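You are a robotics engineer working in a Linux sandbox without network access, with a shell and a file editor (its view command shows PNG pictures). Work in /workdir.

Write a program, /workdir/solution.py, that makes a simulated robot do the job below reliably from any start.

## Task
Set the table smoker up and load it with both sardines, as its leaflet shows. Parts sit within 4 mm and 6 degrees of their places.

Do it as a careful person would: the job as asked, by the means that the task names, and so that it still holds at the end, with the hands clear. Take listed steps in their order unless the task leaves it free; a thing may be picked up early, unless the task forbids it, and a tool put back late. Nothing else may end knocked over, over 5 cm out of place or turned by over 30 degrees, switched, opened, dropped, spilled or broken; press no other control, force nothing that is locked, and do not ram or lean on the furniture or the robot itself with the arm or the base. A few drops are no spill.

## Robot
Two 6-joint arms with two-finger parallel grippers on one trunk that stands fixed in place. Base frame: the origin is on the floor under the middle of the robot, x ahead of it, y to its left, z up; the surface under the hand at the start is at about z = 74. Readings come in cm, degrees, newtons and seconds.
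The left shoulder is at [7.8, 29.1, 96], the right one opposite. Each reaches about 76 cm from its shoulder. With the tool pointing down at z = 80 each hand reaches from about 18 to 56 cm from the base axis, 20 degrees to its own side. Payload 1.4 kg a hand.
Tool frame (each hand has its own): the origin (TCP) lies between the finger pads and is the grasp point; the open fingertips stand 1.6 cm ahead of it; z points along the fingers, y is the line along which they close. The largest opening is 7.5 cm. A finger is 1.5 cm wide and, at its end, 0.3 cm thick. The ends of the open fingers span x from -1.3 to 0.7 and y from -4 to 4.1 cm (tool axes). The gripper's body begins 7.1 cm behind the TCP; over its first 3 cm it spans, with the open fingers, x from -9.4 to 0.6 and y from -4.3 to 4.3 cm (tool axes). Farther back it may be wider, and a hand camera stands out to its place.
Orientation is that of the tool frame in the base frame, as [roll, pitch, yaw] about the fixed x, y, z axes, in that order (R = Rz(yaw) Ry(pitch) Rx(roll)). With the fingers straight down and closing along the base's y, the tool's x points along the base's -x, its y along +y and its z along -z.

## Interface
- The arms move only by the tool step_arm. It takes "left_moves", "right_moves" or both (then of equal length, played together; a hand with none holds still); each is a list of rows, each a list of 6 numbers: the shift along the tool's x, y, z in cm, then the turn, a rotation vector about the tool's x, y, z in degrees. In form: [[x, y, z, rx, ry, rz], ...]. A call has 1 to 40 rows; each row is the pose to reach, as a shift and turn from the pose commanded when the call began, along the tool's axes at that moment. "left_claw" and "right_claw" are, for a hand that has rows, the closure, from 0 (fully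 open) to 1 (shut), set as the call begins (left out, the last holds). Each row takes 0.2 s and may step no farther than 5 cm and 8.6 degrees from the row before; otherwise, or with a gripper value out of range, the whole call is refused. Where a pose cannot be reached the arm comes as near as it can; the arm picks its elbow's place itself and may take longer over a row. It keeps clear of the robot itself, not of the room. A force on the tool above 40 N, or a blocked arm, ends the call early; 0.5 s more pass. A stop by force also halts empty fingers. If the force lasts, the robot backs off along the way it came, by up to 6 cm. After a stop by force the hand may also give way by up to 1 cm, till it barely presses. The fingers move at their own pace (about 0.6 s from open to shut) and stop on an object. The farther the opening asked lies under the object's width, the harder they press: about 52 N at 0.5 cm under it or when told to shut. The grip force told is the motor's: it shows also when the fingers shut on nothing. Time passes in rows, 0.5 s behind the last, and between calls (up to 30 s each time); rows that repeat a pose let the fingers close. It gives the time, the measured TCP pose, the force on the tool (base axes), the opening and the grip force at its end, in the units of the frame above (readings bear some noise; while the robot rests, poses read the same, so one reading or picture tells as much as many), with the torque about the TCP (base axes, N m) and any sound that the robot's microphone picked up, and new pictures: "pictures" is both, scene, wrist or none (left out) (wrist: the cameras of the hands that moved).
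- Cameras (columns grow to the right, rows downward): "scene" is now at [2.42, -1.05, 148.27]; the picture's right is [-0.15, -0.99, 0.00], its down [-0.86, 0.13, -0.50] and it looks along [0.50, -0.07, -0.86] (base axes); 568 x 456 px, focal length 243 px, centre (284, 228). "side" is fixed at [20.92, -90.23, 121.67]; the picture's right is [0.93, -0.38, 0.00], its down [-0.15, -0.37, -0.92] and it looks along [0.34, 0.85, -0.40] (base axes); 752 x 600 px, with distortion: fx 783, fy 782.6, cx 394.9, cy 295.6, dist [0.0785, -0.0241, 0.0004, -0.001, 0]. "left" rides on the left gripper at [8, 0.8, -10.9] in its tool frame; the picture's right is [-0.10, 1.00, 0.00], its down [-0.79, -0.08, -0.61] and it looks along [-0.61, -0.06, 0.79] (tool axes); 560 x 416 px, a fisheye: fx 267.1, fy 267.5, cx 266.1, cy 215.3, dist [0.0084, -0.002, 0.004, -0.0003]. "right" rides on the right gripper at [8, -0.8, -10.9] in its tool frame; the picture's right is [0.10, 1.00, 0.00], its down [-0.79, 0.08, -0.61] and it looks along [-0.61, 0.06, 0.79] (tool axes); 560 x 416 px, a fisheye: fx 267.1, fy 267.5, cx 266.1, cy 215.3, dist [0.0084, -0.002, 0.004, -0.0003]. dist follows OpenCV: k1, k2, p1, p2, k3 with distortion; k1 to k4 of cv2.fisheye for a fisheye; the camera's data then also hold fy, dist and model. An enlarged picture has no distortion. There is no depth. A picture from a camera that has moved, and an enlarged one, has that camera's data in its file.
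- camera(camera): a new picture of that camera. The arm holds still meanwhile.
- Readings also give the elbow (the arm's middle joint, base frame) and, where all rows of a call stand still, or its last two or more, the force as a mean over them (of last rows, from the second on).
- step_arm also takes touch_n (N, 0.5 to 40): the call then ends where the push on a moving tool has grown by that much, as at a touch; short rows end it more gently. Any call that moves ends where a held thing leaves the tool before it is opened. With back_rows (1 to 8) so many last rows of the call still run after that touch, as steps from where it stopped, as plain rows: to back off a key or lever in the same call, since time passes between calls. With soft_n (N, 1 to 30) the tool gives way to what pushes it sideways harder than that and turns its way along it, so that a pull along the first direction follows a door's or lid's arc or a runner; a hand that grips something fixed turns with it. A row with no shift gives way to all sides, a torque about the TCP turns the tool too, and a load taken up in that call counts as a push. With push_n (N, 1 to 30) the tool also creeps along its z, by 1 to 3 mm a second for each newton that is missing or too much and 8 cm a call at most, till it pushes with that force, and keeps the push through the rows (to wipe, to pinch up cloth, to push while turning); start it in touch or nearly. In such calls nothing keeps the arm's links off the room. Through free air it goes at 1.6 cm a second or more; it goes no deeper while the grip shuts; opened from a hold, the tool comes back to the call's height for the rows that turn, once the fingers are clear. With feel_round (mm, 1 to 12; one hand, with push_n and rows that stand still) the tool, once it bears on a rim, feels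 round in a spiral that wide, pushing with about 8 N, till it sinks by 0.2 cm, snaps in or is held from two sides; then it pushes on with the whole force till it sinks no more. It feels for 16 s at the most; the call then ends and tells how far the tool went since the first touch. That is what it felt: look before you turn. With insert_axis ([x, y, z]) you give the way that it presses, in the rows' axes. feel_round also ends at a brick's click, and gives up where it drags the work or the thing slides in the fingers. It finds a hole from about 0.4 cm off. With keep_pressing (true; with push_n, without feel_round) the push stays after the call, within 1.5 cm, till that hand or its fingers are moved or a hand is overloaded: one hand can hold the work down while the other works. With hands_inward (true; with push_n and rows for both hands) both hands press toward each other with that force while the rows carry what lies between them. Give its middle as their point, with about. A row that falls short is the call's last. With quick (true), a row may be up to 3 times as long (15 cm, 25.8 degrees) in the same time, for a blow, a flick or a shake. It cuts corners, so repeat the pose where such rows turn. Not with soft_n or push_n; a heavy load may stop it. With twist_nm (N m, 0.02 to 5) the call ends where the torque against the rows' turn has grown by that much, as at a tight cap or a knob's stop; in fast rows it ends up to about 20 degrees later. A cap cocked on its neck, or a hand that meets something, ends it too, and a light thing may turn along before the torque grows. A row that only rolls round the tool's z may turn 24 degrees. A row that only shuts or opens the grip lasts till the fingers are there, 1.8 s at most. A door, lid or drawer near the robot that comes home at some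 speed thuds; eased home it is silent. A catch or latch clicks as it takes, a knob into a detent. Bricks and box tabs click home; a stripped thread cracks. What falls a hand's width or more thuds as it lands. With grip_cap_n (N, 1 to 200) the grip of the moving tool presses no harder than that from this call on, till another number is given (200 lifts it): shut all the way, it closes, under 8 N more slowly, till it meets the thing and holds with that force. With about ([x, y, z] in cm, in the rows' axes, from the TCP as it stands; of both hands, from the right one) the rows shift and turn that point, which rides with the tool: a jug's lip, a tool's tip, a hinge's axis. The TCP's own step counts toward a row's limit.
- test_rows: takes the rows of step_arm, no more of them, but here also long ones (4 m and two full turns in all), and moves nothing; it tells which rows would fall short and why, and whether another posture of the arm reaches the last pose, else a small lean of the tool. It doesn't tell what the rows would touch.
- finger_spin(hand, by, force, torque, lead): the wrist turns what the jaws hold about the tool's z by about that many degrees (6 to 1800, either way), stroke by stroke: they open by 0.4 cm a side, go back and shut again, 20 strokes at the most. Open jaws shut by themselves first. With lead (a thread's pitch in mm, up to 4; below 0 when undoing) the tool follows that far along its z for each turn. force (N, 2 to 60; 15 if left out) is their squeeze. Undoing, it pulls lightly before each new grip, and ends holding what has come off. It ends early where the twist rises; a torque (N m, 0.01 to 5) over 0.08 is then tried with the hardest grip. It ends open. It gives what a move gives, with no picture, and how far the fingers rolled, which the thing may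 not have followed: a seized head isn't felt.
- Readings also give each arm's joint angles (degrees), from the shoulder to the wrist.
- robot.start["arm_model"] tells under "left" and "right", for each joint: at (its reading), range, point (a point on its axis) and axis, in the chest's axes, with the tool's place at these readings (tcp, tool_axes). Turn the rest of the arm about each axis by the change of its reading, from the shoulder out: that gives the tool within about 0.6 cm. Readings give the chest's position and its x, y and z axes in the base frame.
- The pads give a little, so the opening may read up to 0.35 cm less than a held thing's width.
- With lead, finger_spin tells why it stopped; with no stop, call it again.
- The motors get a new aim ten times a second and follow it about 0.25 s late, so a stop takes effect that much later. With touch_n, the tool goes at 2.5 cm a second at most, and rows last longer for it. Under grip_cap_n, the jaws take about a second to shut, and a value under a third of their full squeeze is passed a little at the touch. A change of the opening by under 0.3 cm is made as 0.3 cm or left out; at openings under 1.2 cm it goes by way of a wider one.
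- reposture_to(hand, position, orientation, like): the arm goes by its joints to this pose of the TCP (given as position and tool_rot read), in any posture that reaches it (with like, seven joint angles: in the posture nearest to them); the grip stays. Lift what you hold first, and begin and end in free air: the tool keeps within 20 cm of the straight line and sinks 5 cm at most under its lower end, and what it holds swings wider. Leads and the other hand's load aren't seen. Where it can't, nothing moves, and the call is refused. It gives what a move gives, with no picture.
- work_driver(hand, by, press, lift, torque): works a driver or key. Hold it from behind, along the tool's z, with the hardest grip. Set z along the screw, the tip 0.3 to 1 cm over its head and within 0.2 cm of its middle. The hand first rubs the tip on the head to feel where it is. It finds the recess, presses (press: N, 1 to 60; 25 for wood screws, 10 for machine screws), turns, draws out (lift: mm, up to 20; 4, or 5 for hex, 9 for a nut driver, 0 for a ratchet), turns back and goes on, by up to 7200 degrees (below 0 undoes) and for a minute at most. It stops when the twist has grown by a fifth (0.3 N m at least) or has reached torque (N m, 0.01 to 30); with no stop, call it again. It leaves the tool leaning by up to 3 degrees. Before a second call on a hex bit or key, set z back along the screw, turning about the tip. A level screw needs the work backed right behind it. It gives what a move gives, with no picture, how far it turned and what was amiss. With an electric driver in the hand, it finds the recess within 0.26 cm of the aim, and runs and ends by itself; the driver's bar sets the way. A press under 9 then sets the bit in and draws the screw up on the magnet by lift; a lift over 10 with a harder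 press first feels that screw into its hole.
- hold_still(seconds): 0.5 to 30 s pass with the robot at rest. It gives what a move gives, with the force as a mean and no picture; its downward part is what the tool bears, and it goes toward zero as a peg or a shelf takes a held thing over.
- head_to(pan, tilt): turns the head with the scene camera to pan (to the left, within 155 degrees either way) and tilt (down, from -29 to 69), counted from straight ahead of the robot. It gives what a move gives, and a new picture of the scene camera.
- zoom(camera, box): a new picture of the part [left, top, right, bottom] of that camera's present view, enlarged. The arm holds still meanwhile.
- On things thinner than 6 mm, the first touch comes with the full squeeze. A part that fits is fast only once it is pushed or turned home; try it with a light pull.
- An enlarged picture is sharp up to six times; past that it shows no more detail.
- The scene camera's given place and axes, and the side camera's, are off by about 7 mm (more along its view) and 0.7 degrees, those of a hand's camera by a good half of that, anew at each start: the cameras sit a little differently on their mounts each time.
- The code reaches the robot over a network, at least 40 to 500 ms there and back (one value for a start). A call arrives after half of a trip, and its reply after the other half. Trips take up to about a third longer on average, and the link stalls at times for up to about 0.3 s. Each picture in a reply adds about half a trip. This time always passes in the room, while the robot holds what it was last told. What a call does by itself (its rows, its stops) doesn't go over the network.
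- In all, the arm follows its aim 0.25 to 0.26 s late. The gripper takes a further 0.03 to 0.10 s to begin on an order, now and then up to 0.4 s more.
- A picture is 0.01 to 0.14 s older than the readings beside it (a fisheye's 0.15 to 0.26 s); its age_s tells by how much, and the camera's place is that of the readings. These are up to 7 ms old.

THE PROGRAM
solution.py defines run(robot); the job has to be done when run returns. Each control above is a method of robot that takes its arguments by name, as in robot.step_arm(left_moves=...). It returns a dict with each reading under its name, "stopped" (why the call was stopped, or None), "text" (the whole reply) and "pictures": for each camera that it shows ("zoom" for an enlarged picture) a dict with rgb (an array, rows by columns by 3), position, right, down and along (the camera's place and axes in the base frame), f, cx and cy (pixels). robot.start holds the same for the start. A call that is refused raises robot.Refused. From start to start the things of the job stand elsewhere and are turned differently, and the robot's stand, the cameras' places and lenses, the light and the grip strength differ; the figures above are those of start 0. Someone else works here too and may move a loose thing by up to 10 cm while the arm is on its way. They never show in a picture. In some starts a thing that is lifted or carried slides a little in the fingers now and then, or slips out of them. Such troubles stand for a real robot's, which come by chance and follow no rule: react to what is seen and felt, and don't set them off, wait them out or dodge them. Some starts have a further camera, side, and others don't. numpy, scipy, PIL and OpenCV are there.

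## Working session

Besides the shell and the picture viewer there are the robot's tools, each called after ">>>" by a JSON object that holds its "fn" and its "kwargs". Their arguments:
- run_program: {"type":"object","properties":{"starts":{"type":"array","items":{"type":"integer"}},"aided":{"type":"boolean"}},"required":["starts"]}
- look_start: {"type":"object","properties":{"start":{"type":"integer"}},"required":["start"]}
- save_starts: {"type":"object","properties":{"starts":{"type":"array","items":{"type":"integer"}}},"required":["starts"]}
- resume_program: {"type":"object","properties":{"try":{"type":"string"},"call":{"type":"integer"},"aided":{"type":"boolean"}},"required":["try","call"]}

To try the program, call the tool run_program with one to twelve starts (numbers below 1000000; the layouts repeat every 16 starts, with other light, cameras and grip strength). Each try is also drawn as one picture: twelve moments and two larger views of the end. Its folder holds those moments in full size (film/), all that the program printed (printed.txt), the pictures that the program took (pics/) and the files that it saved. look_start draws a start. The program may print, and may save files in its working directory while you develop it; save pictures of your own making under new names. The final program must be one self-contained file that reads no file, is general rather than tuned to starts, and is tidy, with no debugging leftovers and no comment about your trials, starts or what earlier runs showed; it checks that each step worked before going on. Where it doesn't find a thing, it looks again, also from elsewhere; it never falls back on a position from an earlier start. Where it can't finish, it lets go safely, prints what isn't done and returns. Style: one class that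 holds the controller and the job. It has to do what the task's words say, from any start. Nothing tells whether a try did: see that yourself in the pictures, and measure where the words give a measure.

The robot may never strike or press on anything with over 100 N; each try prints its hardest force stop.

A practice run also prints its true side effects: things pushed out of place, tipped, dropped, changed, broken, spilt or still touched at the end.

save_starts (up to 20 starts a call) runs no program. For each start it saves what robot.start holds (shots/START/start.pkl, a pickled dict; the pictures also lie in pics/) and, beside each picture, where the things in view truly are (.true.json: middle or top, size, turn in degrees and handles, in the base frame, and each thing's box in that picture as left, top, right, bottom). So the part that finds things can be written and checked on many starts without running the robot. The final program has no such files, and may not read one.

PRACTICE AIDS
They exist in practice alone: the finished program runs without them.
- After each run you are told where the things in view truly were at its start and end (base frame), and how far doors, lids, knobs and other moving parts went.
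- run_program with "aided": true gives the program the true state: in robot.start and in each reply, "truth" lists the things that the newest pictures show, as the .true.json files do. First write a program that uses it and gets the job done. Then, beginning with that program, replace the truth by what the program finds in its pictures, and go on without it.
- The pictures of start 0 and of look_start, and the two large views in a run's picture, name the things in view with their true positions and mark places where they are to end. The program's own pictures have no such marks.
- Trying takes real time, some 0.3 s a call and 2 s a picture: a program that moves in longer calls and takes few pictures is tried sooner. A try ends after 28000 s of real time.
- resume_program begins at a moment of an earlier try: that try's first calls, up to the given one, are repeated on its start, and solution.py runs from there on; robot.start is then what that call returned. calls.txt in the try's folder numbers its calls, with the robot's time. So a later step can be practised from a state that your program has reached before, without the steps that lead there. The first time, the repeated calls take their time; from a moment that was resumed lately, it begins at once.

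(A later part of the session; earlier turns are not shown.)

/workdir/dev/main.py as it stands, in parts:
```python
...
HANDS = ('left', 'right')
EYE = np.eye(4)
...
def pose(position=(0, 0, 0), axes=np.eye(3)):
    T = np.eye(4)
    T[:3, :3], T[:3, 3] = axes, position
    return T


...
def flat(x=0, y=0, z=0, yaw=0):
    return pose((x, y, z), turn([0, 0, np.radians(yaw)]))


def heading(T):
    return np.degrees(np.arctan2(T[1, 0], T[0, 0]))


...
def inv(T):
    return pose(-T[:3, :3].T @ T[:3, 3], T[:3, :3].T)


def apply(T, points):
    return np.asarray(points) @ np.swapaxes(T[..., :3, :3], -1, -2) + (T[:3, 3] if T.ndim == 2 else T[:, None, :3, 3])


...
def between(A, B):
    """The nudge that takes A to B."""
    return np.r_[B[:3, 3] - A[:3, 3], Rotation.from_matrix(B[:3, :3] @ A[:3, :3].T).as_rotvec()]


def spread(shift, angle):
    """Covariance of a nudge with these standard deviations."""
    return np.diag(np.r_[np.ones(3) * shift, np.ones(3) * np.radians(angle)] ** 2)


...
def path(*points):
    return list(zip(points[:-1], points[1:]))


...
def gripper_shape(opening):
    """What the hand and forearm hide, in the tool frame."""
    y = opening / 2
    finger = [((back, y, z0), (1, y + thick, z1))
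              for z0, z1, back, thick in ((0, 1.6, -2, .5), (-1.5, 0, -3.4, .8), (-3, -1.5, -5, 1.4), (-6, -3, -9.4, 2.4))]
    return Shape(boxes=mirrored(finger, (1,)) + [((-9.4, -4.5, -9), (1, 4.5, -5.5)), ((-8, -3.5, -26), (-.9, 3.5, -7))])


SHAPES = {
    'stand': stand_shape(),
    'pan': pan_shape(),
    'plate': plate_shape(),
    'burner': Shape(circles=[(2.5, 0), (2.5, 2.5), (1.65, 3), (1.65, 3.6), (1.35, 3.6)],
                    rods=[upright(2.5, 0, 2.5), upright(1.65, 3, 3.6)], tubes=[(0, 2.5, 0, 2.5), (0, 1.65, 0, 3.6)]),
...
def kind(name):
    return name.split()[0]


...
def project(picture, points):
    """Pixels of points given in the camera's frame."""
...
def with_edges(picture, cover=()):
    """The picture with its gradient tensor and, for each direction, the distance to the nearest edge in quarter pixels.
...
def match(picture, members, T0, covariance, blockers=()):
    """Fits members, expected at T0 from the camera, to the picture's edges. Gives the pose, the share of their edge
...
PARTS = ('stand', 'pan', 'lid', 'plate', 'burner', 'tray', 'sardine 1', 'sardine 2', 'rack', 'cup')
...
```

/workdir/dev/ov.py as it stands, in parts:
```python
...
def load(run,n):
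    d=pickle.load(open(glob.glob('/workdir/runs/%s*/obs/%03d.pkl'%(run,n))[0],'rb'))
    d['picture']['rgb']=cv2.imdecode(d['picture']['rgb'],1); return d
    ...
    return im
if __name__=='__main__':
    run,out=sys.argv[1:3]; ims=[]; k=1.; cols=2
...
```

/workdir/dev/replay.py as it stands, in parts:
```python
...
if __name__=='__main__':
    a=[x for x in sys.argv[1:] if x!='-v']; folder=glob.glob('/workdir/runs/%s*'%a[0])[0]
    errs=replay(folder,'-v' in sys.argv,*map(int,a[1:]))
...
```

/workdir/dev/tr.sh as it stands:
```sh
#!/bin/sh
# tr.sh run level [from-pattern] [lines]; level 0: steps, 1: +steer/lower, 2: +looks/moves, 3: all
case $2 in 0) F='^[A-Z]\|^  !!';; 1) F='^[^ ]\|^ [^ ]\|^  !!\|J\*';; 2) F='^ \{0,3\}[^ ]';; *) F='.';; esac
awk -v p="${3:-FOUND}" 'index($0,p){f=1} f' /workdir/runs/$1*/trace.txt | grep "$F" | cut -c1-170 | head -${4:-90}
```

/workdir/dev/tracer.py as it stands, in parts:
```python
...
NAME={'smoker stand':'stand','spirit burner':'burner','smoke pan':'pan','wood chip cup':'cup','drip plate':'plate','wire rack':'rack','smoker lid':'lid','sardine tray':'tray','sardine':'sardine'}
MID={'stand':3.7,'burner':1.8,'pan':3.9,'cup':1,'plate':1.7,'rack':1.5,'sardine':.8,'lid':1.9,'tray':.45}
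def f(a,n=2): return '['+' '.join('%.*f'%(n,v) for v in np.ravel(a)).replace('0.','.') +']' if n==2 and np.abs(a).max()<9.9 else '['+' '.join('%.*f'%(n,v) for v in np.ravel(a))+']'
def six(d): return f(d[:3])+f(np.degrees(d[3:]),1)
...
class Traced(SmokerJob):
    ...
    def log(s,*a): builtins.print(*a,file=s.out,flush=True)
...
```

```bash
cd /workdir/dev; sh tr.sh 014_start5 2 "PICK sardine 1" 95 | grep -v "^  move" | cut -c1-120
```

```text
PICK sardine 1 right lean 20 [-1.2 0.0 0.9] side -91 t=780
  grip right 4.3 -> 4.29 0.0
   #150 r sar1*92 [-.74 .62 .90][-1.9 -2.1 -2.9] 
   #151 r sar1J*86 [-.05 .10 .34][-2.5 -1.2 -1.3] 
   #152 r sar1*81 [-.00 .04 .10][-0.4 -0.1 -0.4] 
 steer right 2 [.06 -.04] side 0.09 z[-.21 -.06]
 lower right 0.1 3 [.02 .04] side 0.08 z[.02 .18] F [0 -2 4]
   #153 r sar1*76 [-.04 .01 .00][0.2 -0.1 -0.0] 
  grip right 0.0 -> 2.61 6.6
   #154 r sar1*80 [.10 .00 -.02][-0.5 1.7 0.5] 
SEAT sardine 1 far [46.4 -6.0 84.7] strain 0.0
   #155 r sar1*82 pan*66 [.01 .03 .00][0.2 0.3 0.4] 
   #156 s pan*81 sta*93 sar1J*85 handJ* [-.29 -.43 -.09][-3.1 0.2 -2.2] err[.03 -.11 -.13]1.1
   #157 r sar1J*61 pan*79 [.02 -.28 .06][-2.0 -1.7 0.4] 
   #158 s pan*82 sta*91 sar1J*69 handJ* [.55 -.58 -.37][0.3 -0.8 1.6] err[-.01 -.35 .17]-1.0
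   #159 r sar1*65 pan*79 [-.03 -.08 .09][2.0 0.8 -0.1] 
   #160 s pan*82 sta*90 sar1J*68 handJ* [.38 -.46 -.26][0.4 -0.5 1.6] err[.01 -.35 .23]-2.0
   #161 r sar1*51 pan*85 [-.01 .36 -.47][0.5 -0.0 0.2] 
   #162 s pan*83 sta*93 sar1*69 [-.00 -.12 -.20][-0.2 -0.2 0.2] err[-.07 .09 .74]-2.0
   #163 r sar1*48 pan*87 [.00 .00 -.01][-0.0 -0.0 0.0] 
   #164 s pan*83 sta*90 sar1J*74 handJ* [-.10 .41 .14][-3.4 -0.5 -1.9] err[-.03 .31 .43]0.2
 steer sardine 1 5 [.34 -.21] side 0.53 z[-.31 -.17]
 lower sardine 1 0.1 9 [.12 .08] side 0.16 z[.15 .27] F [-6 -1 8]
   #165 r sar1*59 pan*84 [-.05 -.41 .10][-0.2 -0.5 -0.6] 
   #166 s pan*82 sta*91 sar1J*74 handJ* [-.22 .10 .08][-1.2 -0.6 -0.2] err[-.03 .07 .13]0.2
  grip right 3.7 -> 3.66 0.1
   #167 r sar1*50 [.29 .37 .17][-0.2 0.1 0.0] 
   #168 s   
   #169 s   
   #170 s pan*75 sta*90 sar1J*73 [-.17 .23 .28][-0.7 0.2 2.8] err[-.02 -.01 -.06]0.1
   #171 s sar1*62 pan*75 sta*90 [-.00 .00 .00][-0.0 0.0 0.0] err[-.07 .06 .06]0.6
UNSEATED sardine 1 [.43 .00 .02 .35] true [0.2 -2.4 -0.0 -1.0 0.0] err[-.07 .06 .06 .65]
PICK sardine 1 right lean 20 [-1.2 0.0 0.9] side -112 t=898
  grip right 3.3 -> 3.31 0.1
   #172 r sar1*52 [.19 -.09 .24][0.2 0.5 0.1] 
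   #173 r sar1*57 [-.08 -.12 -.06][0.1 -0.1 0.1] 
   #174 r sar1*57 [-.01 -.00 -.04][0.0 0.0 -0.1] 
 steer right 1 [-.01 -.02] side 0.04 z[-.19 -.17]
 lower right 0.1 3 [-.02 -.04] side 0.08 z[-.00 .06] F [-1 -2 2]
   #175 r sar1*53 [.02 .05 -.07][-0.2 -0.1 -0.1] 
  grip right 0.0 -> 2.59 8.2
   #176 r sar1*49 [-.00 -.00 .00][-0.0 0.0 -0.0] 
SEAT sardine 1 NEAR [46.4 -6.0 84.7] strain 0.0
   #177 r sar1*47 pan*84 [.00 .00 -.00][0.0 -0.0 0.0] 
   #178 s pan*80 sta*91 sar1J*68 handJ* [-.17 -.38 -.11][-0.0 -1.8 4.0] err[-.06 -.29 .34]-1.8
   #179 r sar1*55 pan*80 [-.06 -.27 .26][1.1 1.0 -0.3] 
   #180 s pan*79 sta*92 sar1J*71 handJ* [.01 -.21 -.07][-0.7 -1.7 1.9] err[-.04 -.36 .10]-1.7
   #181 r sar1*56 pan*74 [-.04 -.03 -.05][1.4 -0.3 -0.7] 
   #182 s pan*83 sta*92 sar1*66 [.04 -.06 -.07][-0.1 0.2 -0.0] err[-.11 -.31 .15]-1.4
   #183 r sar1*49 pan*72 [-.00 .00 -.01][0.0 -0.0 -0.0] 
   #184 s pan*81 sta*90 sar1J*78 handJ* [-.05 -.19 -.04][0.2 -0.9 1.4] err[-.05 -.42 .26]-1.7
 steer sardine 1 4 [-.13 -.03] side 0.17 z[-.07 .06]
 lower sardine 1 0.1 3 [-.15 -.02] side 0.17 z[.07 .13] F [-5 -4 2]
   #185 r sar1*51 pan*78 [-.01 -.14 -.02][-1.7 0.6 -0.9] 
   #186 s pan*81 sta*92 sar1J*69 handJ* [-.10 -.15 -.02][0.4 -0.8 1.7] err[-.01 -.35 .29]-2.4
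  grip right 3.7 -> 3.69 0.2
   #187 r sar1*66 [-.98 -.51 .37][-1.6 -1.2 -0.1] 
   #188 s   
   #189 s   
   #190 s pan*74 sta*91 sar1J*76 [-.40 .49 .08][-0.6 -0.4 0.0] err[.25 -.66 -.77]-1.7
   #191 s pan*76 sta*89 sar1*75 [-.01 .00 -.00][-0.2 -0.1 0.0] err[.26 -.66 -.77]-1.7
PICK sardine 1 right lean 20 [-1.2 0.0 0.9] side -111 t=992
  grip right 3.3 -> 3.29 0.0
   #192 r  [-.04 .12 -.09][-0.1 -0.0 -0.3] 
   #193 r sar1*40 [.01 -.27 .01][0.2 -0.1 0.3] 
TROUBLE the sardine 1 is not where it was
   #194 s   
   #195 s   
   #196 s pan*75 sta*90 sar1*75 [.00 .00 -.00][-0.0 0.0 -0.0] err[.25 -.65 -.76]-1.9
   #197 s pan*76 sta*91 sar1*73 [-.00 .00 -.00][-0.0 -0.0 0.0] err[.25 -.65 -.76]-1.8
PICK sardine 1 right lean 15 [-1.2 0.0 0.9] side -111 t=1021
  grip right 3.3 -> 3.29 0.0
   #198 r  [.04 .18 .20][-0.3 0.3 -0.0] 
   #199 r  [.11 -.03 -.09][0.3 -0.0 0.1] 
   #200 r sar1*39 [-.05 .08 .01][-0.0 0.0 0.0] 
TROUBLE the sardine 1 is not where it was
   #201 s   
```

```bash
cd /workdir/dev; export OMP_NUM_THREADS=1; python3 ov.py 014_start5 a.png c3 k1.1 161r 161 175r 184r 184 191
```

```text
(no output)
```

View /workdir/v/a.png

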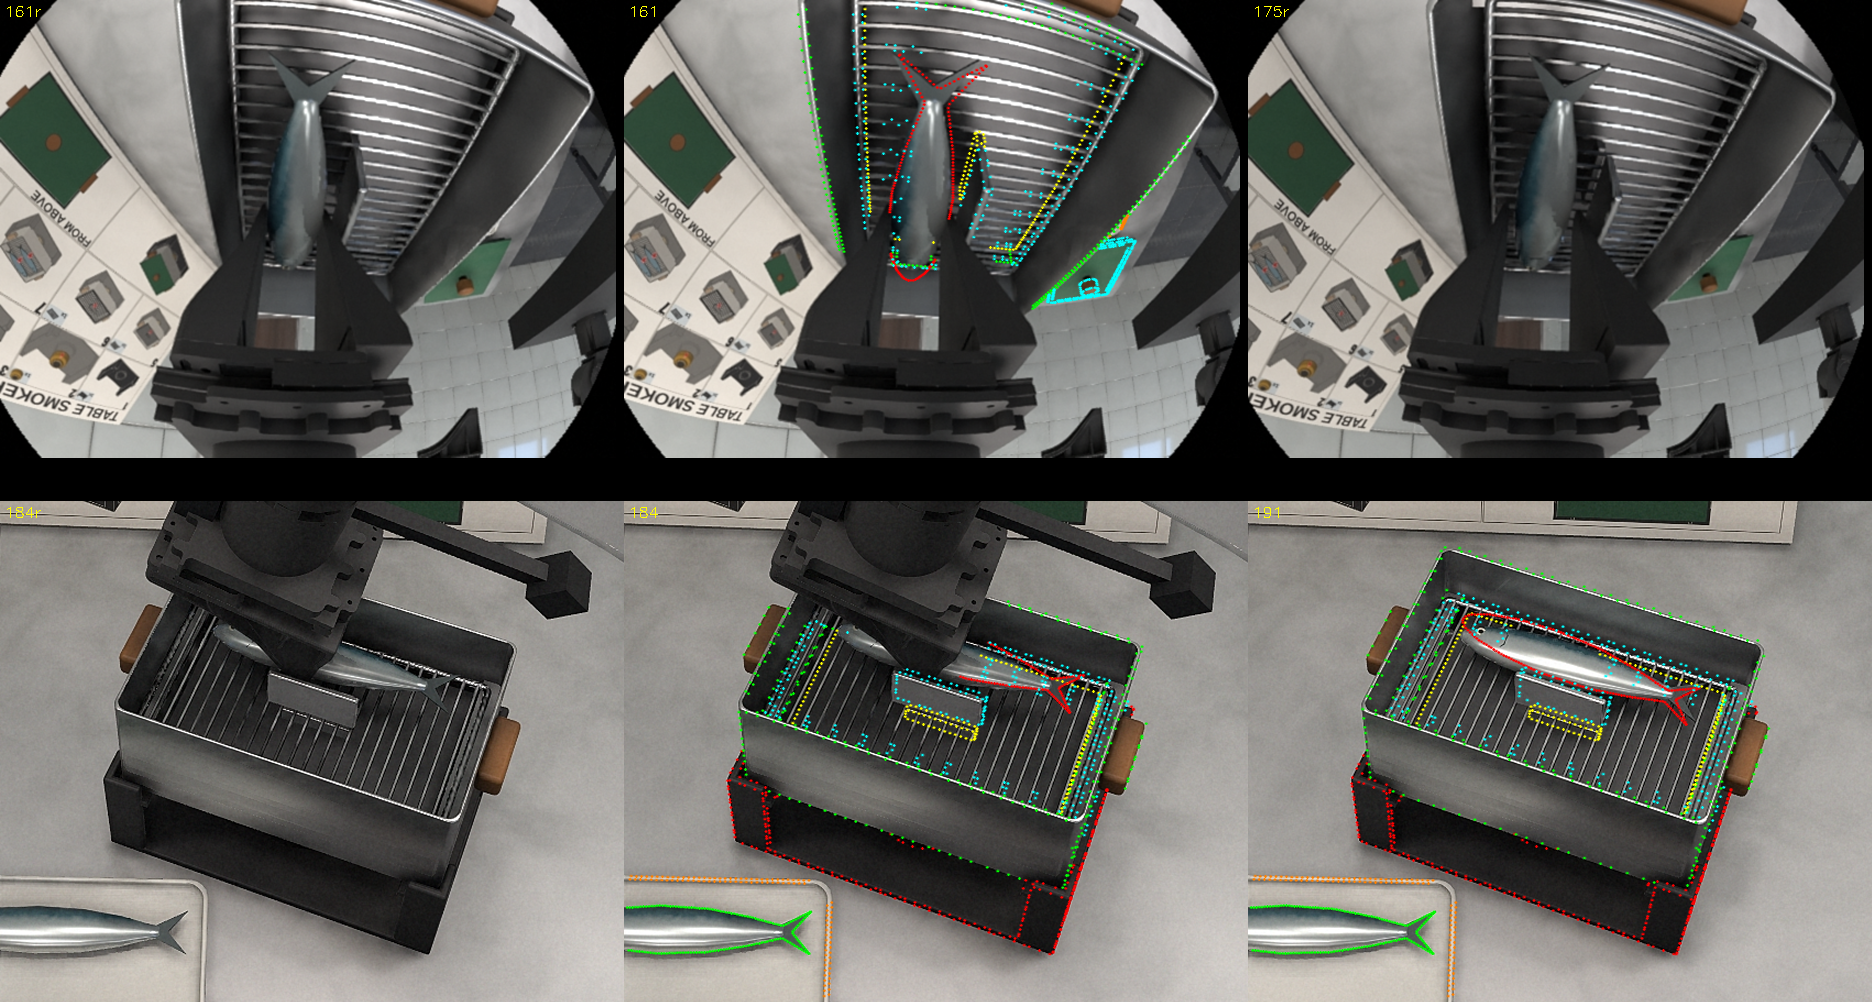

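```bash
cd /workdir/dev; export OMP_NUM_THREADS=1; cat > fishset.py <<'E'
"""list of scene pictures of released fish, with truth"""
import sys,glob,pickle
from tracer import *
from ov import load
def cases():
    out=[]
    for folder in sorted(glob.glob('/workdir/runs/01[0-9]_start*')+glob.glob('/workdir/runs/02*_start*')):
        if not os.path.exists(folder+'/tape.pkl'): continue
        tape,_=pickle.load(open(folder+'/tape.pkl','rb')); last=None
        for op,a,x in tape:
            if op=='observe' and a[0]=='scene' and a[2] and a[2][0].startswith('sardine') and a[3]:
                d=load(folder[14:]+'/..',a[1]) if 0 else pickle.load(open(folder+'/obs/%03d.pkl'%a[1],'rb'))
                st=pickle.loads(d['state'])
                if st['parent'][a[2][0]]=='pan' and last!=a[1]-1: out.append((folder,a[1],a[2][0],a[3]))
                last=a[1]
    return out
if __name__=='__main__':
    C=cases(); pickle.dump(C,open('fishcases.pkl','wb')); print([(c[0][14:],c[1],c[2][-1]) for c in C])
E
python3 fishset.py; cat > fish3.py <<'E'
from tracer import *
C=pickle.load(open('fishcases.pkl','rb'))
def get(c):
    d=pickle.load(open(c[0]+'/obs/%03d.pkl'%c[1],'rb')); d['picture']['rgb']=cv2.imdecode(d['picture']['rgb'],1); return d
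def rect(d,S=22):
    p=d['picture']; x,y=np.meshgrid(np.arange(-9,9,1/S)+.5/S,np.arange(5.5,-5.5,-1/S)-.5/S)
    px=project(p,apply(d['after']['pan'],np.dstack([x,y,x*0+5.25]))).astype(np.float32)
    return cv2.remap(p['rgb'],px[...,0],px[...,1],cv2.INTER_CUBIC)
if __name__=='__main__':
    import sys
    rows=[]
    for i in map(int,sys.argv[1:]):
        im=rect(get(C[i])); L=np.log(cv2.GaussianBlur(im.astype(np.float32),(0,0),1.5)+10); c=(L[...,2]+L[...,1])/2-L[...,0]; c-=np.median(c)
        g=(255*(im/255.)**.6).astype(np.uint8); cv2.putText(g,str(i),(4,16),0,.5,(255,255,0),1)
        rows.append(np.hstack([g,np.repeat(np.clip(100+c*500,0,255).astype(np.uint8)[...,None],3,2)]))
    cv2.imwrite('/workdir/v/a.png',np.vstack([np.hstack(rows[i:i+2]) for i in range(0,len(rows),2)])[...,::-1])
E
```

```text
[('010_start1', 146, '1'), ('010_start1', 161, '2'), ('010_start3', 140, '1'), ('010_start3', 159, '2'), ('012_start2', 150, '1'), ('012_start2', 177, '2'), ('012_start2', 223, '1'), ('012_start2', 232, '1'), ('012_start2', 241, '1'), ('012_start2', 250, '1'), ('012_start2', 259, '1'), ('012_start2', 268, '1'), ('012_start2', 277, '1'), ('012_start2', 286, '1'), ('012_start2', 295, '1'), ('012_start2', 304, '1'), ('012_start2', 313, '1'), ('012_start2', 322, '1'), ('012_start2', 331, '1'), ('012_start2', 340, '1'), ('012_start2', 349, '1'), ('012_start2', 358, '1'), ('012_start2', 367, '1'), ('012_start2', 376, '1'), ('012_start2', 385, '1'), ('012_start2', 394, '1'), ('014_start4', 205, '1'), ('014_start4', 227, '2'), ('014_start4', 236, '1'), ('014_start4', 245, '2'), ('014_start4', 250, '1'), ('014_start4', 256, '1'), ('014_start4', 269, '2'), ('014_start4', 299, '1'), ('014_start4', 341, '2'), ('014_start4', 360, '1'), ('014_start43', 376, '1'), ('014_start43',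 397, '2'), ('014_start43', 417, '1'), ('014_start5', 170, '1'), ('014_start5', 190, '1'), ('014_start5', 196, '1'), ('014_start5', 203, '1'), ('014_start5', 209, '1'), ('014_start5', 214, '1'), ('014_start6', 153, '1'), ('014_start6', 183, '2'), ('014_start6', 193, '2'), ('014_start6', 212, '1'), ('014_start7', 258, '1'), ('014_start7', 288, '1'), ('014_start7', 296, '1'), ('014_start7', 330, '2'), ('014_start7', 339, '2'), ('014_start7', 344, '2'), ('014_start7', 360, '2'), ('014_start7', 381, '1'), ('014_start9', 171, '1'), ('014_start9', 195, '1'), ('014_start9', 215, '1')]
```

```bash
cd /workdir/dev; export OMP_NUM_THREADS=1; python3 fish3.py 1 3 5 34 37 40 47 55 57 32
```

```text
(no output)
```

View /workdir/v/a.png

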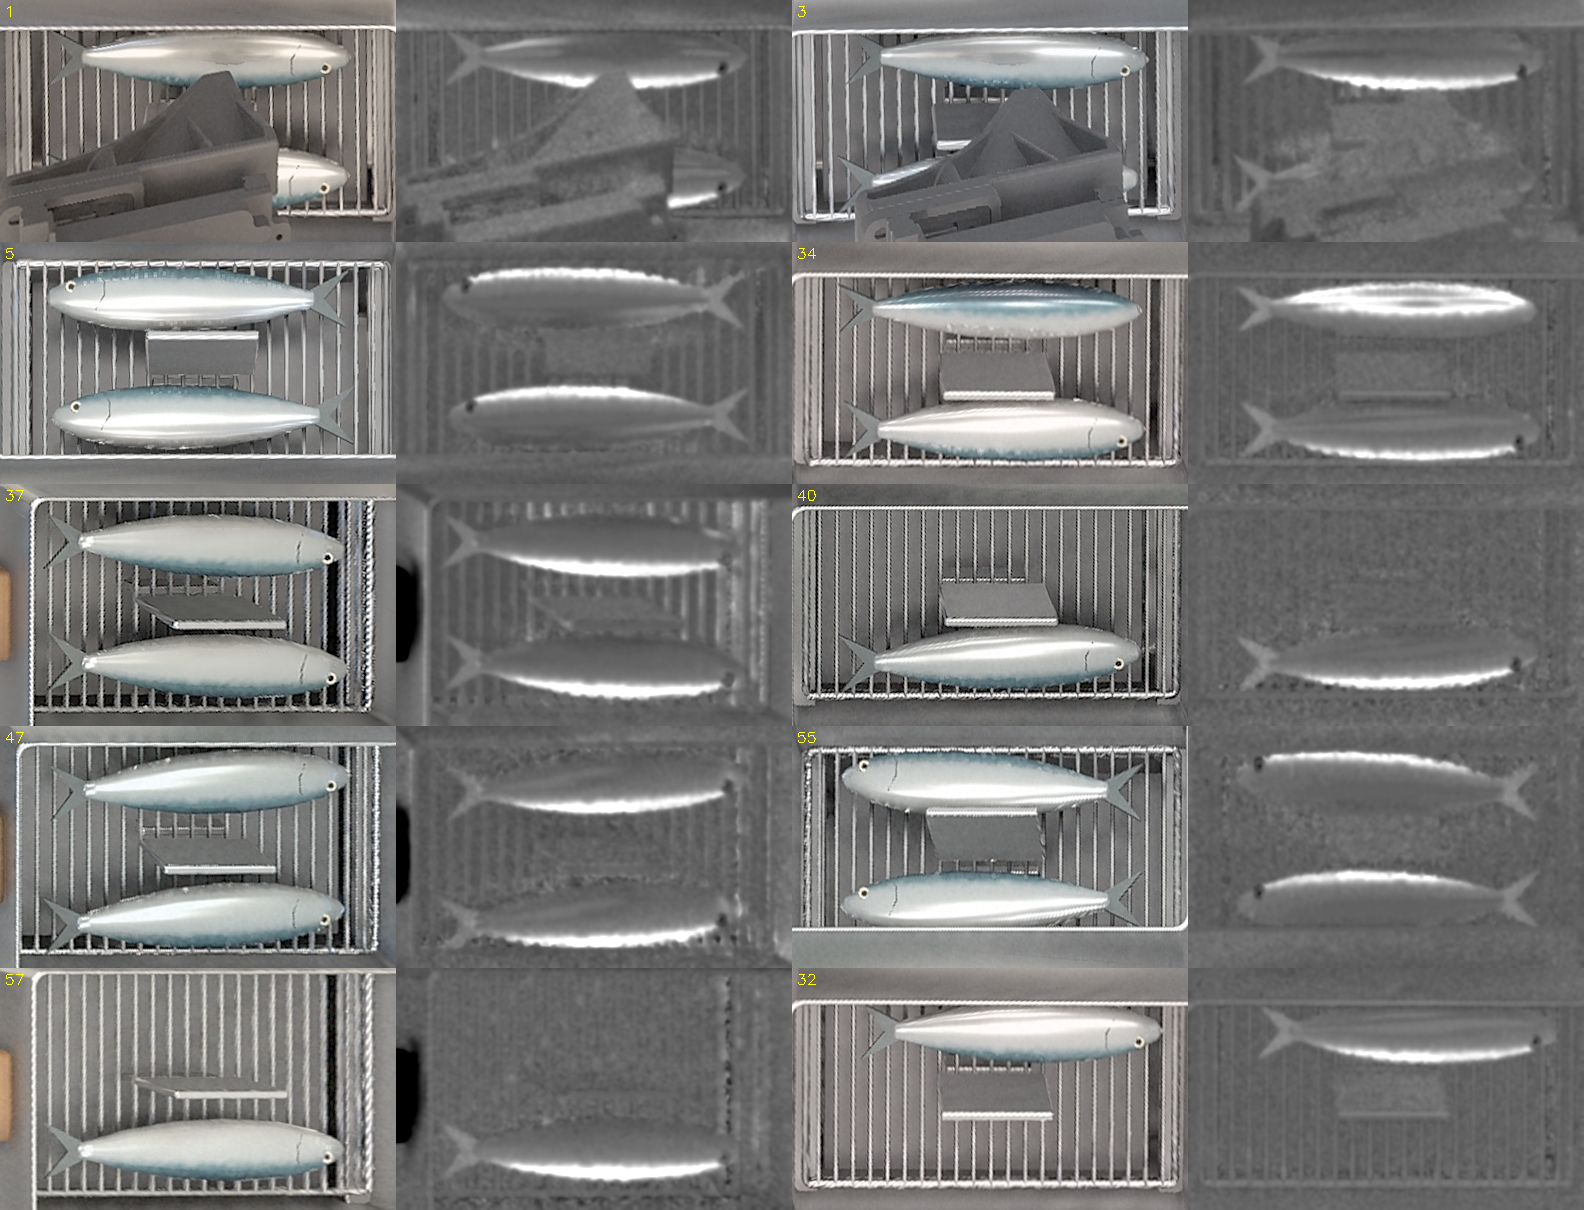

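```bash
cd /workdir/dev; sh tr.sh 014_start4 2 "PICK sardine 2" 34 | cut -c1-135; echo; sh tr.sh 014_start4 1 "SEATED sardine 1 [.10" 30 | cut -c1-120; grep -o "stopped in row 4[^\"]*" ../runs/014_start4/printed.txt ../runs/014_start4/trace.txt | head -2
```

```text
PICK sardine 2 right lean 20 [-1.2 0.0 0.9] side -86 t=971
  move r 29 dq [67.6 29.4 -5.4 -37.7 14.5 -24.9] qerr [0.2 0.5 -0.8 0.5 -0.1 -0.1] err [.02 .20 -.01] F [0 0 2]
  grip right 4.3 -> 4.32 0.1
   #207 r sar2*89 [.23 .03 .56][0.2 -0.0 -1.0] 
  move r 9 dq [1.0 5.0 5.0 -10.7 -1.1 0.6] qerr [-0.2 -0.3 0.6 -0.5 -0.4 0.4] err [.09 -.24 .00] F [1 -1 3]
   #208 r sar2J*84 [-.09 .12 .38][-2.8 0.4 0.9] 
   #209 r sar2*81 [.03 .03 .06][-0.4 0.4 0.6] 
 steer right 1 [.01 .04] side 0.07 z[-.00 .10]
 lower right 0.1 6 [.02 -.11] side 0.16 z[.17 .28] F [-0 -3 8]
   #210 r sar2*80 [-.05 -.01 -.04][0.1 0.2 0.0] 
  grip right 0.0 -> 2.61 7.4
  move r 9 dq [0.0 -4.6 -1.9 6.5 0.0 -0.0] qerr [-0.1 -0.5 0.8 -0.4 0.3 -0.1] err [-.12 -.16 .03] F [1 -0 -4]
   #211 r sar2*80 [-.06 -.14 -.12][-1.2 3.1 -2.2] 
SEAT sardine 2 far [45.8 -5.1 84.7] strain 0.0
  move r 32 dq [-18.5 10.2 -41.4 31.8 -5.9 3.1] qerr [-0.1 -0.1 0.2 0.1 0.0 -0.1] err [-.03 -.14 .01] F [-0 -1 2]
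   #212 r sar2*72 lid 26 pan*68 [-.02 -.00 .04][-0.1 -0.1 -0.2] 
   #213 s pan*85 sta*83 sar2J*68 handJ* [.32 -.50 -.26][0.2 -0.6 1.1] err[.12 -.38 .14]-0.0
  move r 6 dq [0.3 1.7 1.8 -2.0 -0.4 0.2] qerr [0.0 -0.1 -0.2 -0.1 -0.2 0.0] err [.16 .07 .17] F [1 -1 2]
   #214 r sar2*70 pan*81 [-.01 -.12 .18][1.5 0.8 0.1] 
   #215 s pan*80 sta*82 sar2J*73 handJ* [.27 -.36 -.21][-0.4 -0.4 1.2] err[.07 -.46 -.05]-0.8
   #216 r sar2*65 pan*68 handJ* [.10 -.29 .62][-1.2 3.1 1.7] 
   #217 s pan*80 sta*83 sar2J*74 handJ* [.45 -.18 -.34][-1.6 1.4 -3.0] err[.12 -.15 -.43]2.7
   #218 r sar2*62 pan*74 [.09 -.04 -.05][2.4 0.7 1.9] 
   #219 s pan*80 sta*83 sar2*65 [.13 -.12 -.22][-0.2 0.9 -0.7] err[.11 .13 -.34]1.1
   #220 r sar2*46 pan*81 [.00 .00 -.01][0.0 0.0 0.0] 
   #221 s pan*82 sta*84 sar2J*70 handJ* [.01 -.30 -.09][-0.9 -1.7 2.4] err[.18 -.11 -.13]0.4
 steer sardine 2 7 [-.22 .06] side 0.27 z[.19 .29]
 lower sardine 2 0.1 2 [.13 .06] side 0.15 z[-.30 -.13] F [-8 -3 -1]
   #222 r sar2*54 pan*76 [-.19 .09 -.09][-0.1 -2.0 -2.2] 
   #223 s pan*81 sta*83 sar2J*73 handJ* [-.17 -.22 -.14][-9.5 -3.7 3.5] err[.41 -.16 .03]-0.4
  grip right 3.7 -> 3.68 0.2
  move r 12 dq [0.0 -0.5 -11.7 12.2 0.0 -0.0] qerr [0.0 -0.2 -0.3 0.1 0.0 -0.0] err [.05 .06 .29] F [-9 -5 -2]
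   #224 r sar2*58 [-.25 -.06 -.01][2.4 1.1 0.9] 
  move r 24 dq [-47.7 -46.1 53.5 4.7 -15.2 20.0] qerr [0.0 -0.9 0.1 -0.1 0.1 -0.1] err [.01 .02 .30] F [-0 1 -3]

SEATED sardine 1 [.10 .01 .16 .59] true [0.1 -2.8 -0.0 0.0 0.0] err[-.06 -.07 .08 .59]
PICK sardine 2 right lean 15 [-1.2 0.0 0.9] side -108 t=1450
 steer right 3 [.17 .15] side 0.25 z[.09 .15]
 lower right 0.1 3 [.16 -.02] side 0.17 z[.10 .10] F [6 3 4]
   #305 r sar2J*64 [.03 -.30 .20][-4.3 -1.2 -2.0] 
SEAT sardine 2 NEAR [45.8 -5.1 84.7] strain 0.5
   #308 s pan*78 sta*79 sar2J*70 handJ* [.10 -.69 -.19][-1.2 1.7 -3.3] err[.09 -.14 -.03]1.0
TROUBLE the sardine 2 is not in the hand as it was
PUT sardine 2 [38.0 -18.0 74.0] 120
  !! {'heard': 'thud'}
DROP sardine 2 from 88.7 [36.8 -19.2 73.3]
TROUBLE the right hand was stopped: stopped in row 20 (right hand): the held thing left the tool; 
FOUND sar[36 -20]-174 missing 
PICK sardine 2 right lean 30 [-1.2 0.0 0.9] side -174 t=1543
   #318 r sar2J*80 [-.09 -.10 .58][-5.1 -1.0 -0.4] 
 steer right 1 [.11 .03] side 0.18 z[-.01 .21]
 lower right 0.1 3 [.02 .02] side 0.08 z[-.12 .11] F [-1 1 4]
SEAT sardine 2 far [45.9 -5.1 84.7] strain 0.0
   #322 r sar2J*65 pan*61 [.05 .03 .13][-2.2 2.0 1.0] 
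   #327 s pan*84 sta*78 sar2J*61 handJ* [.46 -.54 -.32][-1.8 0.2 -0.5] err[.05 -.25 -.06]0.6
   #331 s pan*82 sta*78 sar2J*64 handJ* [.03 -.18 -.14][-1.8 -0.2 0.0] err[.05 -.10 .06]0.4
 steer sardine 2 4 [-.08 -.01] side 0.10 z[.02 .23]
 lower sardine 2 0.1 3 [.02 -.07] side 0.08 z[-.03 .15] F [-3 -2 2]
 steer sardine 2 1 [.06 -.03] side 0.07 z[-.48 -.29]
 lower sardine 2 0.1 1 [-.15 .03] side 0.18 z[-.18 .03] F [-3 -1 -0]
   #338 r sar2J*70 [-.14 -.19 .29][-4.3 1.3 -0.5] 
SEATED sardine 2 [.18 .02 .21 .81] true [-0.0 2.4 -0.1 2.0 167.0] err[.08 .22 .12 -1.19]
PICK lid left lean 35 [0.0 0.0 2.7] side 146 t=1651
 steer left 1 [.16 .02] side 0.18 z[-.03 .02]
 lower left 0.1 4 [-.02 .11] side 0.15 z[.07 .15] F [1 0 3]
../runs/014_start4/trace.txt:stopped in row 4 (right hand): the arm was blocked (hand on so
```

```bash
cd /workdir/dev; export OMP_NUM_THREADS=1; sh tr.sh 014_start4 2 "#224" 22 | grep -v "^   #2[0-9]* s   $" | cut -c1-135; python3 ov.py 014_start4 a.png c3 k1 227 231 233 305 310 311
```

```text
   #224 r sar2*58 [-.25 -.06 -.01][2.4 1.1 0.9] 
  move r 24 dq [-47.7 -46.1 53.5 4.7 -15.2 20.0] qerr [0.0 -0.9 0.1 -0.1 0.1 -0.1] err [.01 .02 .30] F [-0 1 -3]
   #227 s pan*86 sta*82 sar2*68 [.04 -.00 -.00][0.7 0.1 -0.1] err[.28 -.01 -.21]-0.6
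   #228 s pan*86 sta*80 sar2*67 [.01 -.00 .01][0.6 0.1 -0.1] err[.26 -.01 -.21]-0.6
PICK sardine 2 right lean 20 [-1.2 0.0 0.9] side -113 t=1070
  move r 26 dq [42.1 48.1 -58.6 13.4 28.3 -29.5] qerr [-0.2 -0.1 0.2 -0.3 -0.1 0.2] err [.13 -.14 -.05] F [-8 -4 -2]
  grip right 3.3 -> 3.31 0.1
   #229 r sar2*64 [.13 -.04 .36][0.4 0.8 1.6] 
  move r 11 dq [0.4 11.8 -10.3 0.1 0.8 0.3] qerr [0.2 0.2 -0.6 0.7 0.0 -0.2] err [-.18 .11 .14] F [-8 -3 -2]
   #230 r sar2*65 [.20 .03 -.04][-0.1 0.2 0.2] 
   #231 r sar2*60 [-.49 .03 -.20][0.2 0.1 -0.1] 
   #232 r lid 42 sar2*60 [-.29 -.02 -.09][0.1 -0.0 0.1] 
   #233 r lid 41 sar2*50 [-.15 .06 -.03][0.0 -0.2 -0.0] 
 steer right 21 [1.55 .10] side 1.63 z[.25 .40]
TROUBLE the right hand was stopped: stopped in row 4 (right hand): the arm was blocked (hand on so
  move r 28 dq [-44.1 -58.0 66.0 -7.9 -33.5 25.8] qerr [-2.4 -0.2 1.1 -18.0 -8.0 -1.1] err [5.28 -5.75 -.30] F [-4 2 -2]
   #234 s sar2 30  
   #235 s sar2 26  
   #236 s sar2 18 sar1J*77 pan*82 sta*76 [-.04 -.24 .16][0.0 0.1 0.2] err[.07 -.14 -.18]-0.2
   #237 s pan*81 sta*78 sar2J*63 [-1.01 -.55 -.55][10.1 5.9 -3.9] err[.11 .63 .71]-1.0
```

View /workdir/v/a.png

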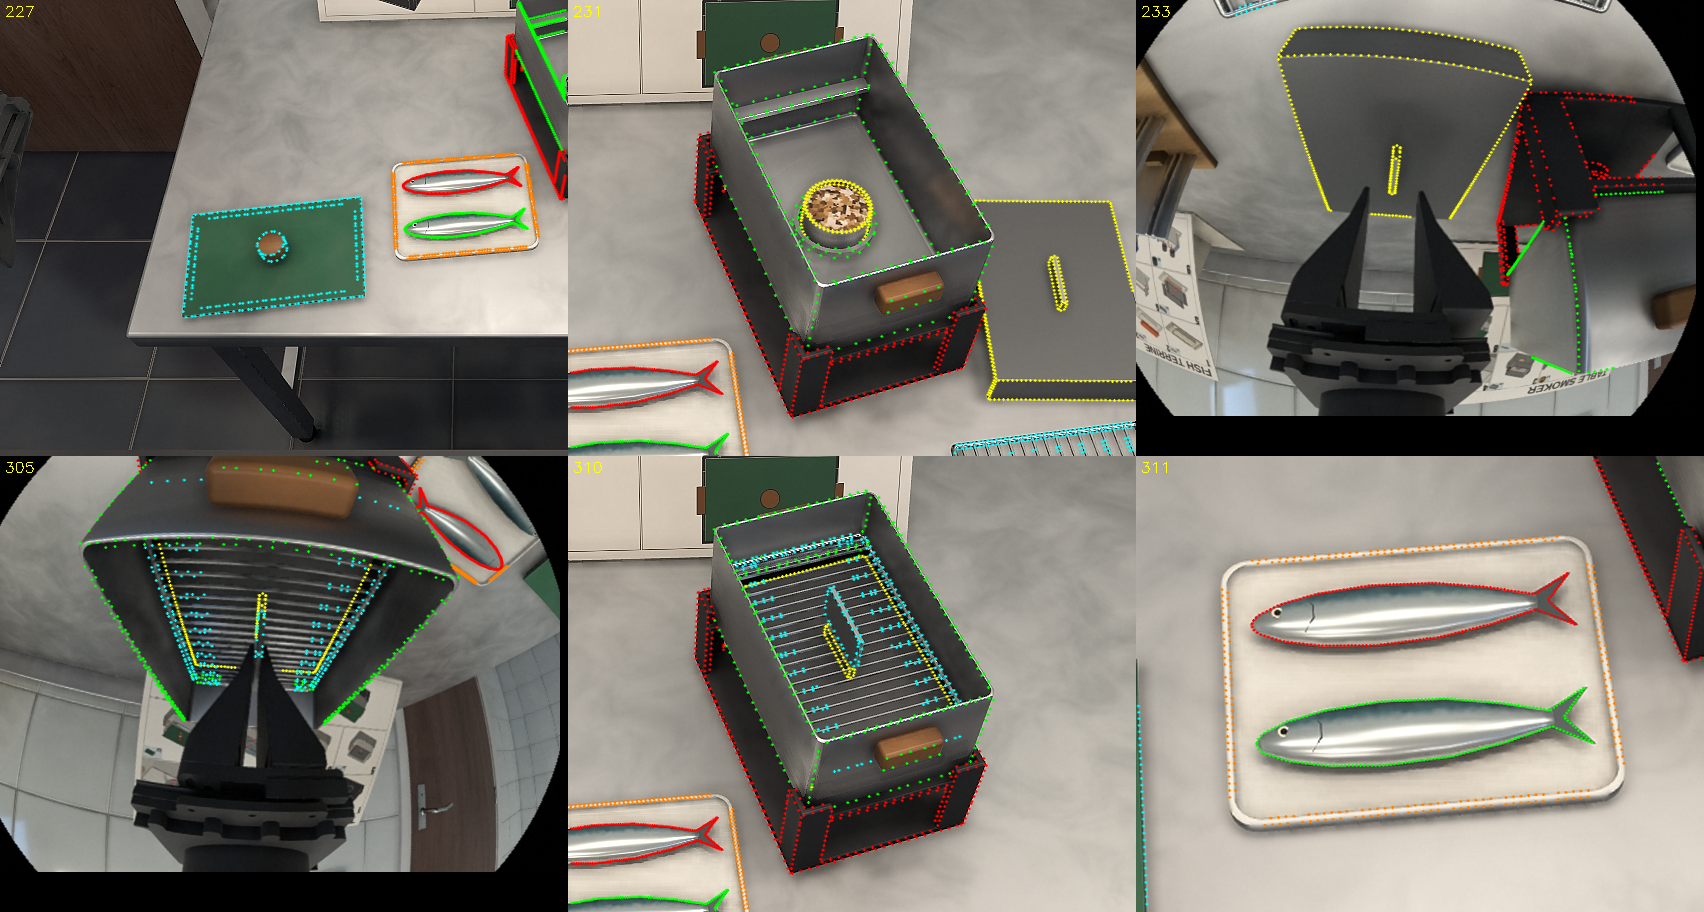

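```bash
cd /workdir/dev; export OMP_NUM_THREADS=1; sed -i "s#glob.glob('/workdir/runs/%s\*/obs/%03d.pkl'%(run,n))\[0\]#sorted(glob.glob('/workdir/runs/%s*/obs/%03d.pkl'%(run,n)),key=len)[0]#" ov.py; sed -i "s#glob.glob('/workdir/runs/%s\*'%a\[0\])\[0\]#sorted(glob.glob('/workdir/runs/%s*'%a[0]),key=len)[0]#" replay.py; sed -i 's#/workdir/runs/$1\*/trace.txt#$(ls -d /workdir/runs/$1* | head -1)/trace.txt#' tr.sh; python3 ov.py 014_start4 a.png c3 k.9 227 231 233 305 310 311; sh tr.sh 014_start4 3 "#230" 14 | cut -c1-150
```

```text
   #230 r sar2*65 [.20 .03 -.04][-0.1 0.2 0.2] 
     drive r 3 dq [0.4 0.0 0.0 -5.9 -0.5 0.8] qerr [0.4 0.1 -0.3 4.1 0.2 0.4] err [-1.60 -.40 .27] F [-6 -4 1]
      -> [1.64 .40] side 1.71 z[.36 .43]
     drive r 3 dq [0.0 0.0 0.0 -4.0 -1.3 0.3] qerr [0.1 -0.2 0.2 3.2 0.9 0.4] err [-1.41 -.36 .30] F [-10 -6 0]
      -> [1.44 .36] side 1.53 z[.31 .41]
     drive r 3 dq [0.0 0.0 0.0 -3.4 -1.1 0.0] qerr [-0.0 0.2 -0.4 3.6 0.9 0.0] err [-1.32 -.41 .27] F [-7 -4 3]
      -> [1.35 .41] side 1.45 z[.29 .40]
     drive r 3 dq [0.0 0.0 0.0 -3.3 -0.8 0.0] qerr [0.0 -0.1 0.2 3.1 0.6 0.1] err [-1.28 -.43 .21] F [-13 -6 1]
      -> [1.30 .44] side 1.43 z[.25 .36]
     drive r 3 dq [0.0 0.0 0.0 -3.2 -0.7 0.0] qerr [0.1 -0.2 0.3 2.9 0.5 0.2] err [-1.24 -.40 .23] F [-1 -0 5]
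      -> [1.27 .41] side 1.39 z[.24 .37]
     drive r 3 dq [0.0 0.0 0.0 -3.1 -0.7 -0.3] qerr [0.1 0.4 -0.8 3.5 0.3 0.2] err [-1.19 -.37 .21] F [-12 -5 2]
      -> [1.22 .39] side 1.33 z[.22 .36]
     drive r 3 dq [0.0 0.0 0.0 -3.0 -0.7 -0.2] qerr [0.1 0.0 -0.0 2.9 0.5 0.2] err [-1.17 -.34 .21] F [-0 -0 7]
```

View /workdir/v/a.png

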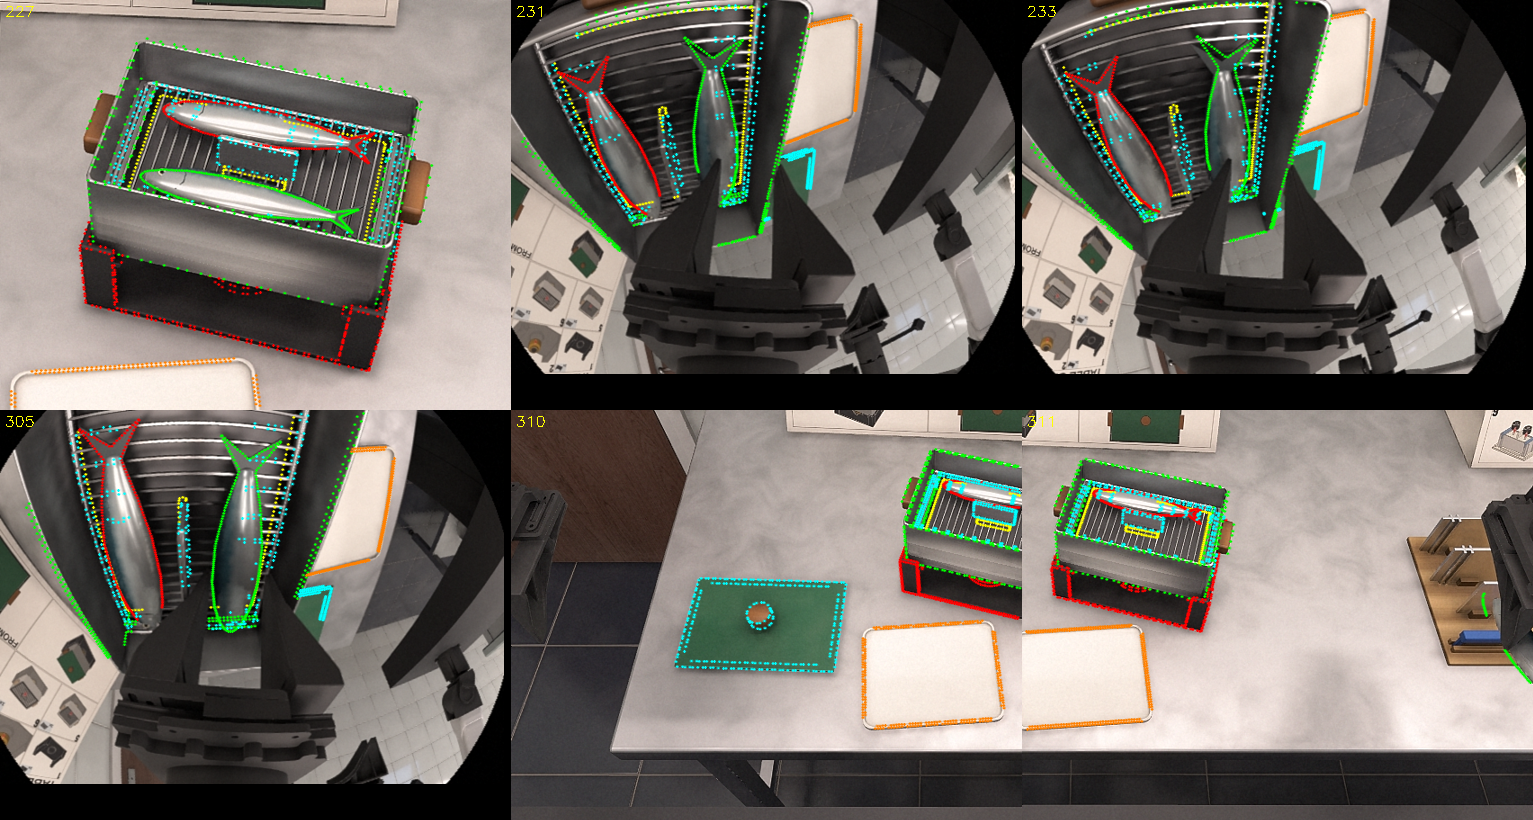

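```bash
cd /workdir/dev; export OMP_NUM_THREADS=1; cat > fishobs.py <<'E'
"""collects pictures with a fish in focus"""
import glob
from tracer import *
out=[]
for folder in sorted(glob.glob('/workdir/runs/01[24-9]_start*')+glob.glob('/workdir/runs/02*_start*')):
    if not os.path.exists(folder+'/tape.pkl'): continue
    tape,_=pickle.load(open(folder+'/tape.pkl','rb'))
    for op,a,x in tape:
        if op=='observe' and a[2] and a[2][0].startswith('sardine') and a[3] and not ('012_start2' in folder and a[1]>200):
            st=pickle.loads(pickle.load(open(folder+'/obs/%03d.pkl'%a[1],'rb'))['state'])
            out.append(dict(folder=folder,n=a[1],name=a[2][0],camera=a[0],truth=a[3],parent=st['parent'][a[2][0]],focus=a[2]))
pickle.dump(out,open('fishobs.pkl','wb'))
import collections; print(collections.Counter((o['camera'][0],o['parent']) for o in out))
E
python3 fishobs.py; cat > fishlib.py <<'E'
from tracer import *
O=pickle.load(open('/workdir/dev/fishobs.pkl','rb'))
def get(o):
    d=pickle.load(open(o['folder']+'/obs/%03d.pkl'%o['n'],'rb')); d['picture']['rgb']=cv2.imdecode(d['picture']['rgb'],1); return d
def blockers(d,*skip):
    A=d['after']
    return [(gripper_shape(d['opening'][h]),A[h],.15 if d['camera'].startswith(h) else .5) for h in HANDS]+[(SHAPES[kind(o)],A[o],.08) for o in A if o in PARTS and o not in skip]
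def true_in(o,d,support,level):
    """true pose of the fish in the support's frame, as near the estimate as symmetry allows"""
    E=inv(d['after'][support])@d['after'][o['name']]; best=None
    S=[t for t in o['truth'] if NAME.get(t['name'])==support]
    if not S: return None
    for t in o['truth']:
        if t['name']=='sardine':
            for flip in (0,180):
                B=flat(*S[0]['centre'][:2],S[0]['centre'][2]-MID[support],S[0]['yaw']+flip)
                T=inv(B)@flat(*t['centre'][:2],t['centre'][2]-.8,t['yaw'])
                c=np.linalg.norm(T[:3,3]-E[:3,3])+abs(heading(inv(T)@E))/10
                if best is None or c<best[0]: best=c,T,t.get('tilt',0)
    return best and best[0]<4 and best[1:]
E
cat > fish4.py <<'E'
from fishlib import *
R=[]
for o in O:
    if o['parent'] is None and o['camera']!='scene':
        d=get(o); t=true_in(o,d,'tray',.4)
        if not t or abs(t[0][2,3]-.4)>.1: continue
        p=with_edges(d['picture']); A=d['after']
        a=match(p,[(SHAPES['sardine'],EYE)],A[o['name']],spread(.3,3),blockers(d,o['name']))
        b=match(p,[(SHAPES['tray'],EYE)],A['tray'],spread(.2,1),blockers(d,'tray'))
        e=between(t[0],inv(b.pose)@a.pose); e2=between(t[0],inv(A['tray'])@a.pose); s=np.sign(t[0][0,0]); K=np.array([s,s,1,s,s,1])
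        R.append(np.r_[e*K,e2*K,np.linalg.norm(a.pose[:3,3]),a.share,b.share,b.count])
R=np.array(R)
for lo,hi in ((0,14.8),(14.8,17),(17,30)):
    r=R[(R[:,12]>lo)&(R[:,12]<hi)]
    if len(r): print(len(r),'dist %.1f'%r[:,12].mean(),six(np.median(r[:,:6],0)),six(r[:,:6].std(0)),'| filter',six(np.median(r[:,6:12],0)),six(r[:,6:12].std(0)),f(r[:,13:].mean(0)))
E
python3 fish4.py
```

```text
Counter({('r', 'right'): 159, ('s', 'right'): 132, ('r', None): 77, ('s', 'pan'): 70, ('r', 'pan'): 66, ('s', None): 28, ('l', None): 5, ('l', 'left'): 3, ('s', 'left'): 2})
16 dist 14.2 [-.48 -.00 -.45][2.2 2.9 0.0] [.10 .08 .16][2.5 0.9 0.2] | filter [-.47 .02 -.41][1.7 2.8 -0.0] [.13 .08 .18][2.5 0.9 0.2] [0.81 0.91 194.44]
21 dist 15.8 [-.43 -.02 -.44][0.6 2.7 0.0] [.23 .09 .18][2.2 1.1 0.2] | filter [-.42 .02 -.41][0.6 2.5 -0.1] [.21 .08 .18][2.2 1.1 0.2] [0.85 0.95 209.29]
15 dist 19.3 [-.06 -.00 -.19][0.9 1.1 0.1] [.11 .10 .13][0.6 1.1 0.3] | filter [-.07 .00 -.22][0.6 1.3 -0.0] [.09 .06 .13][0.7 1.2 0.3] [0.92 0.95 231.93]
```

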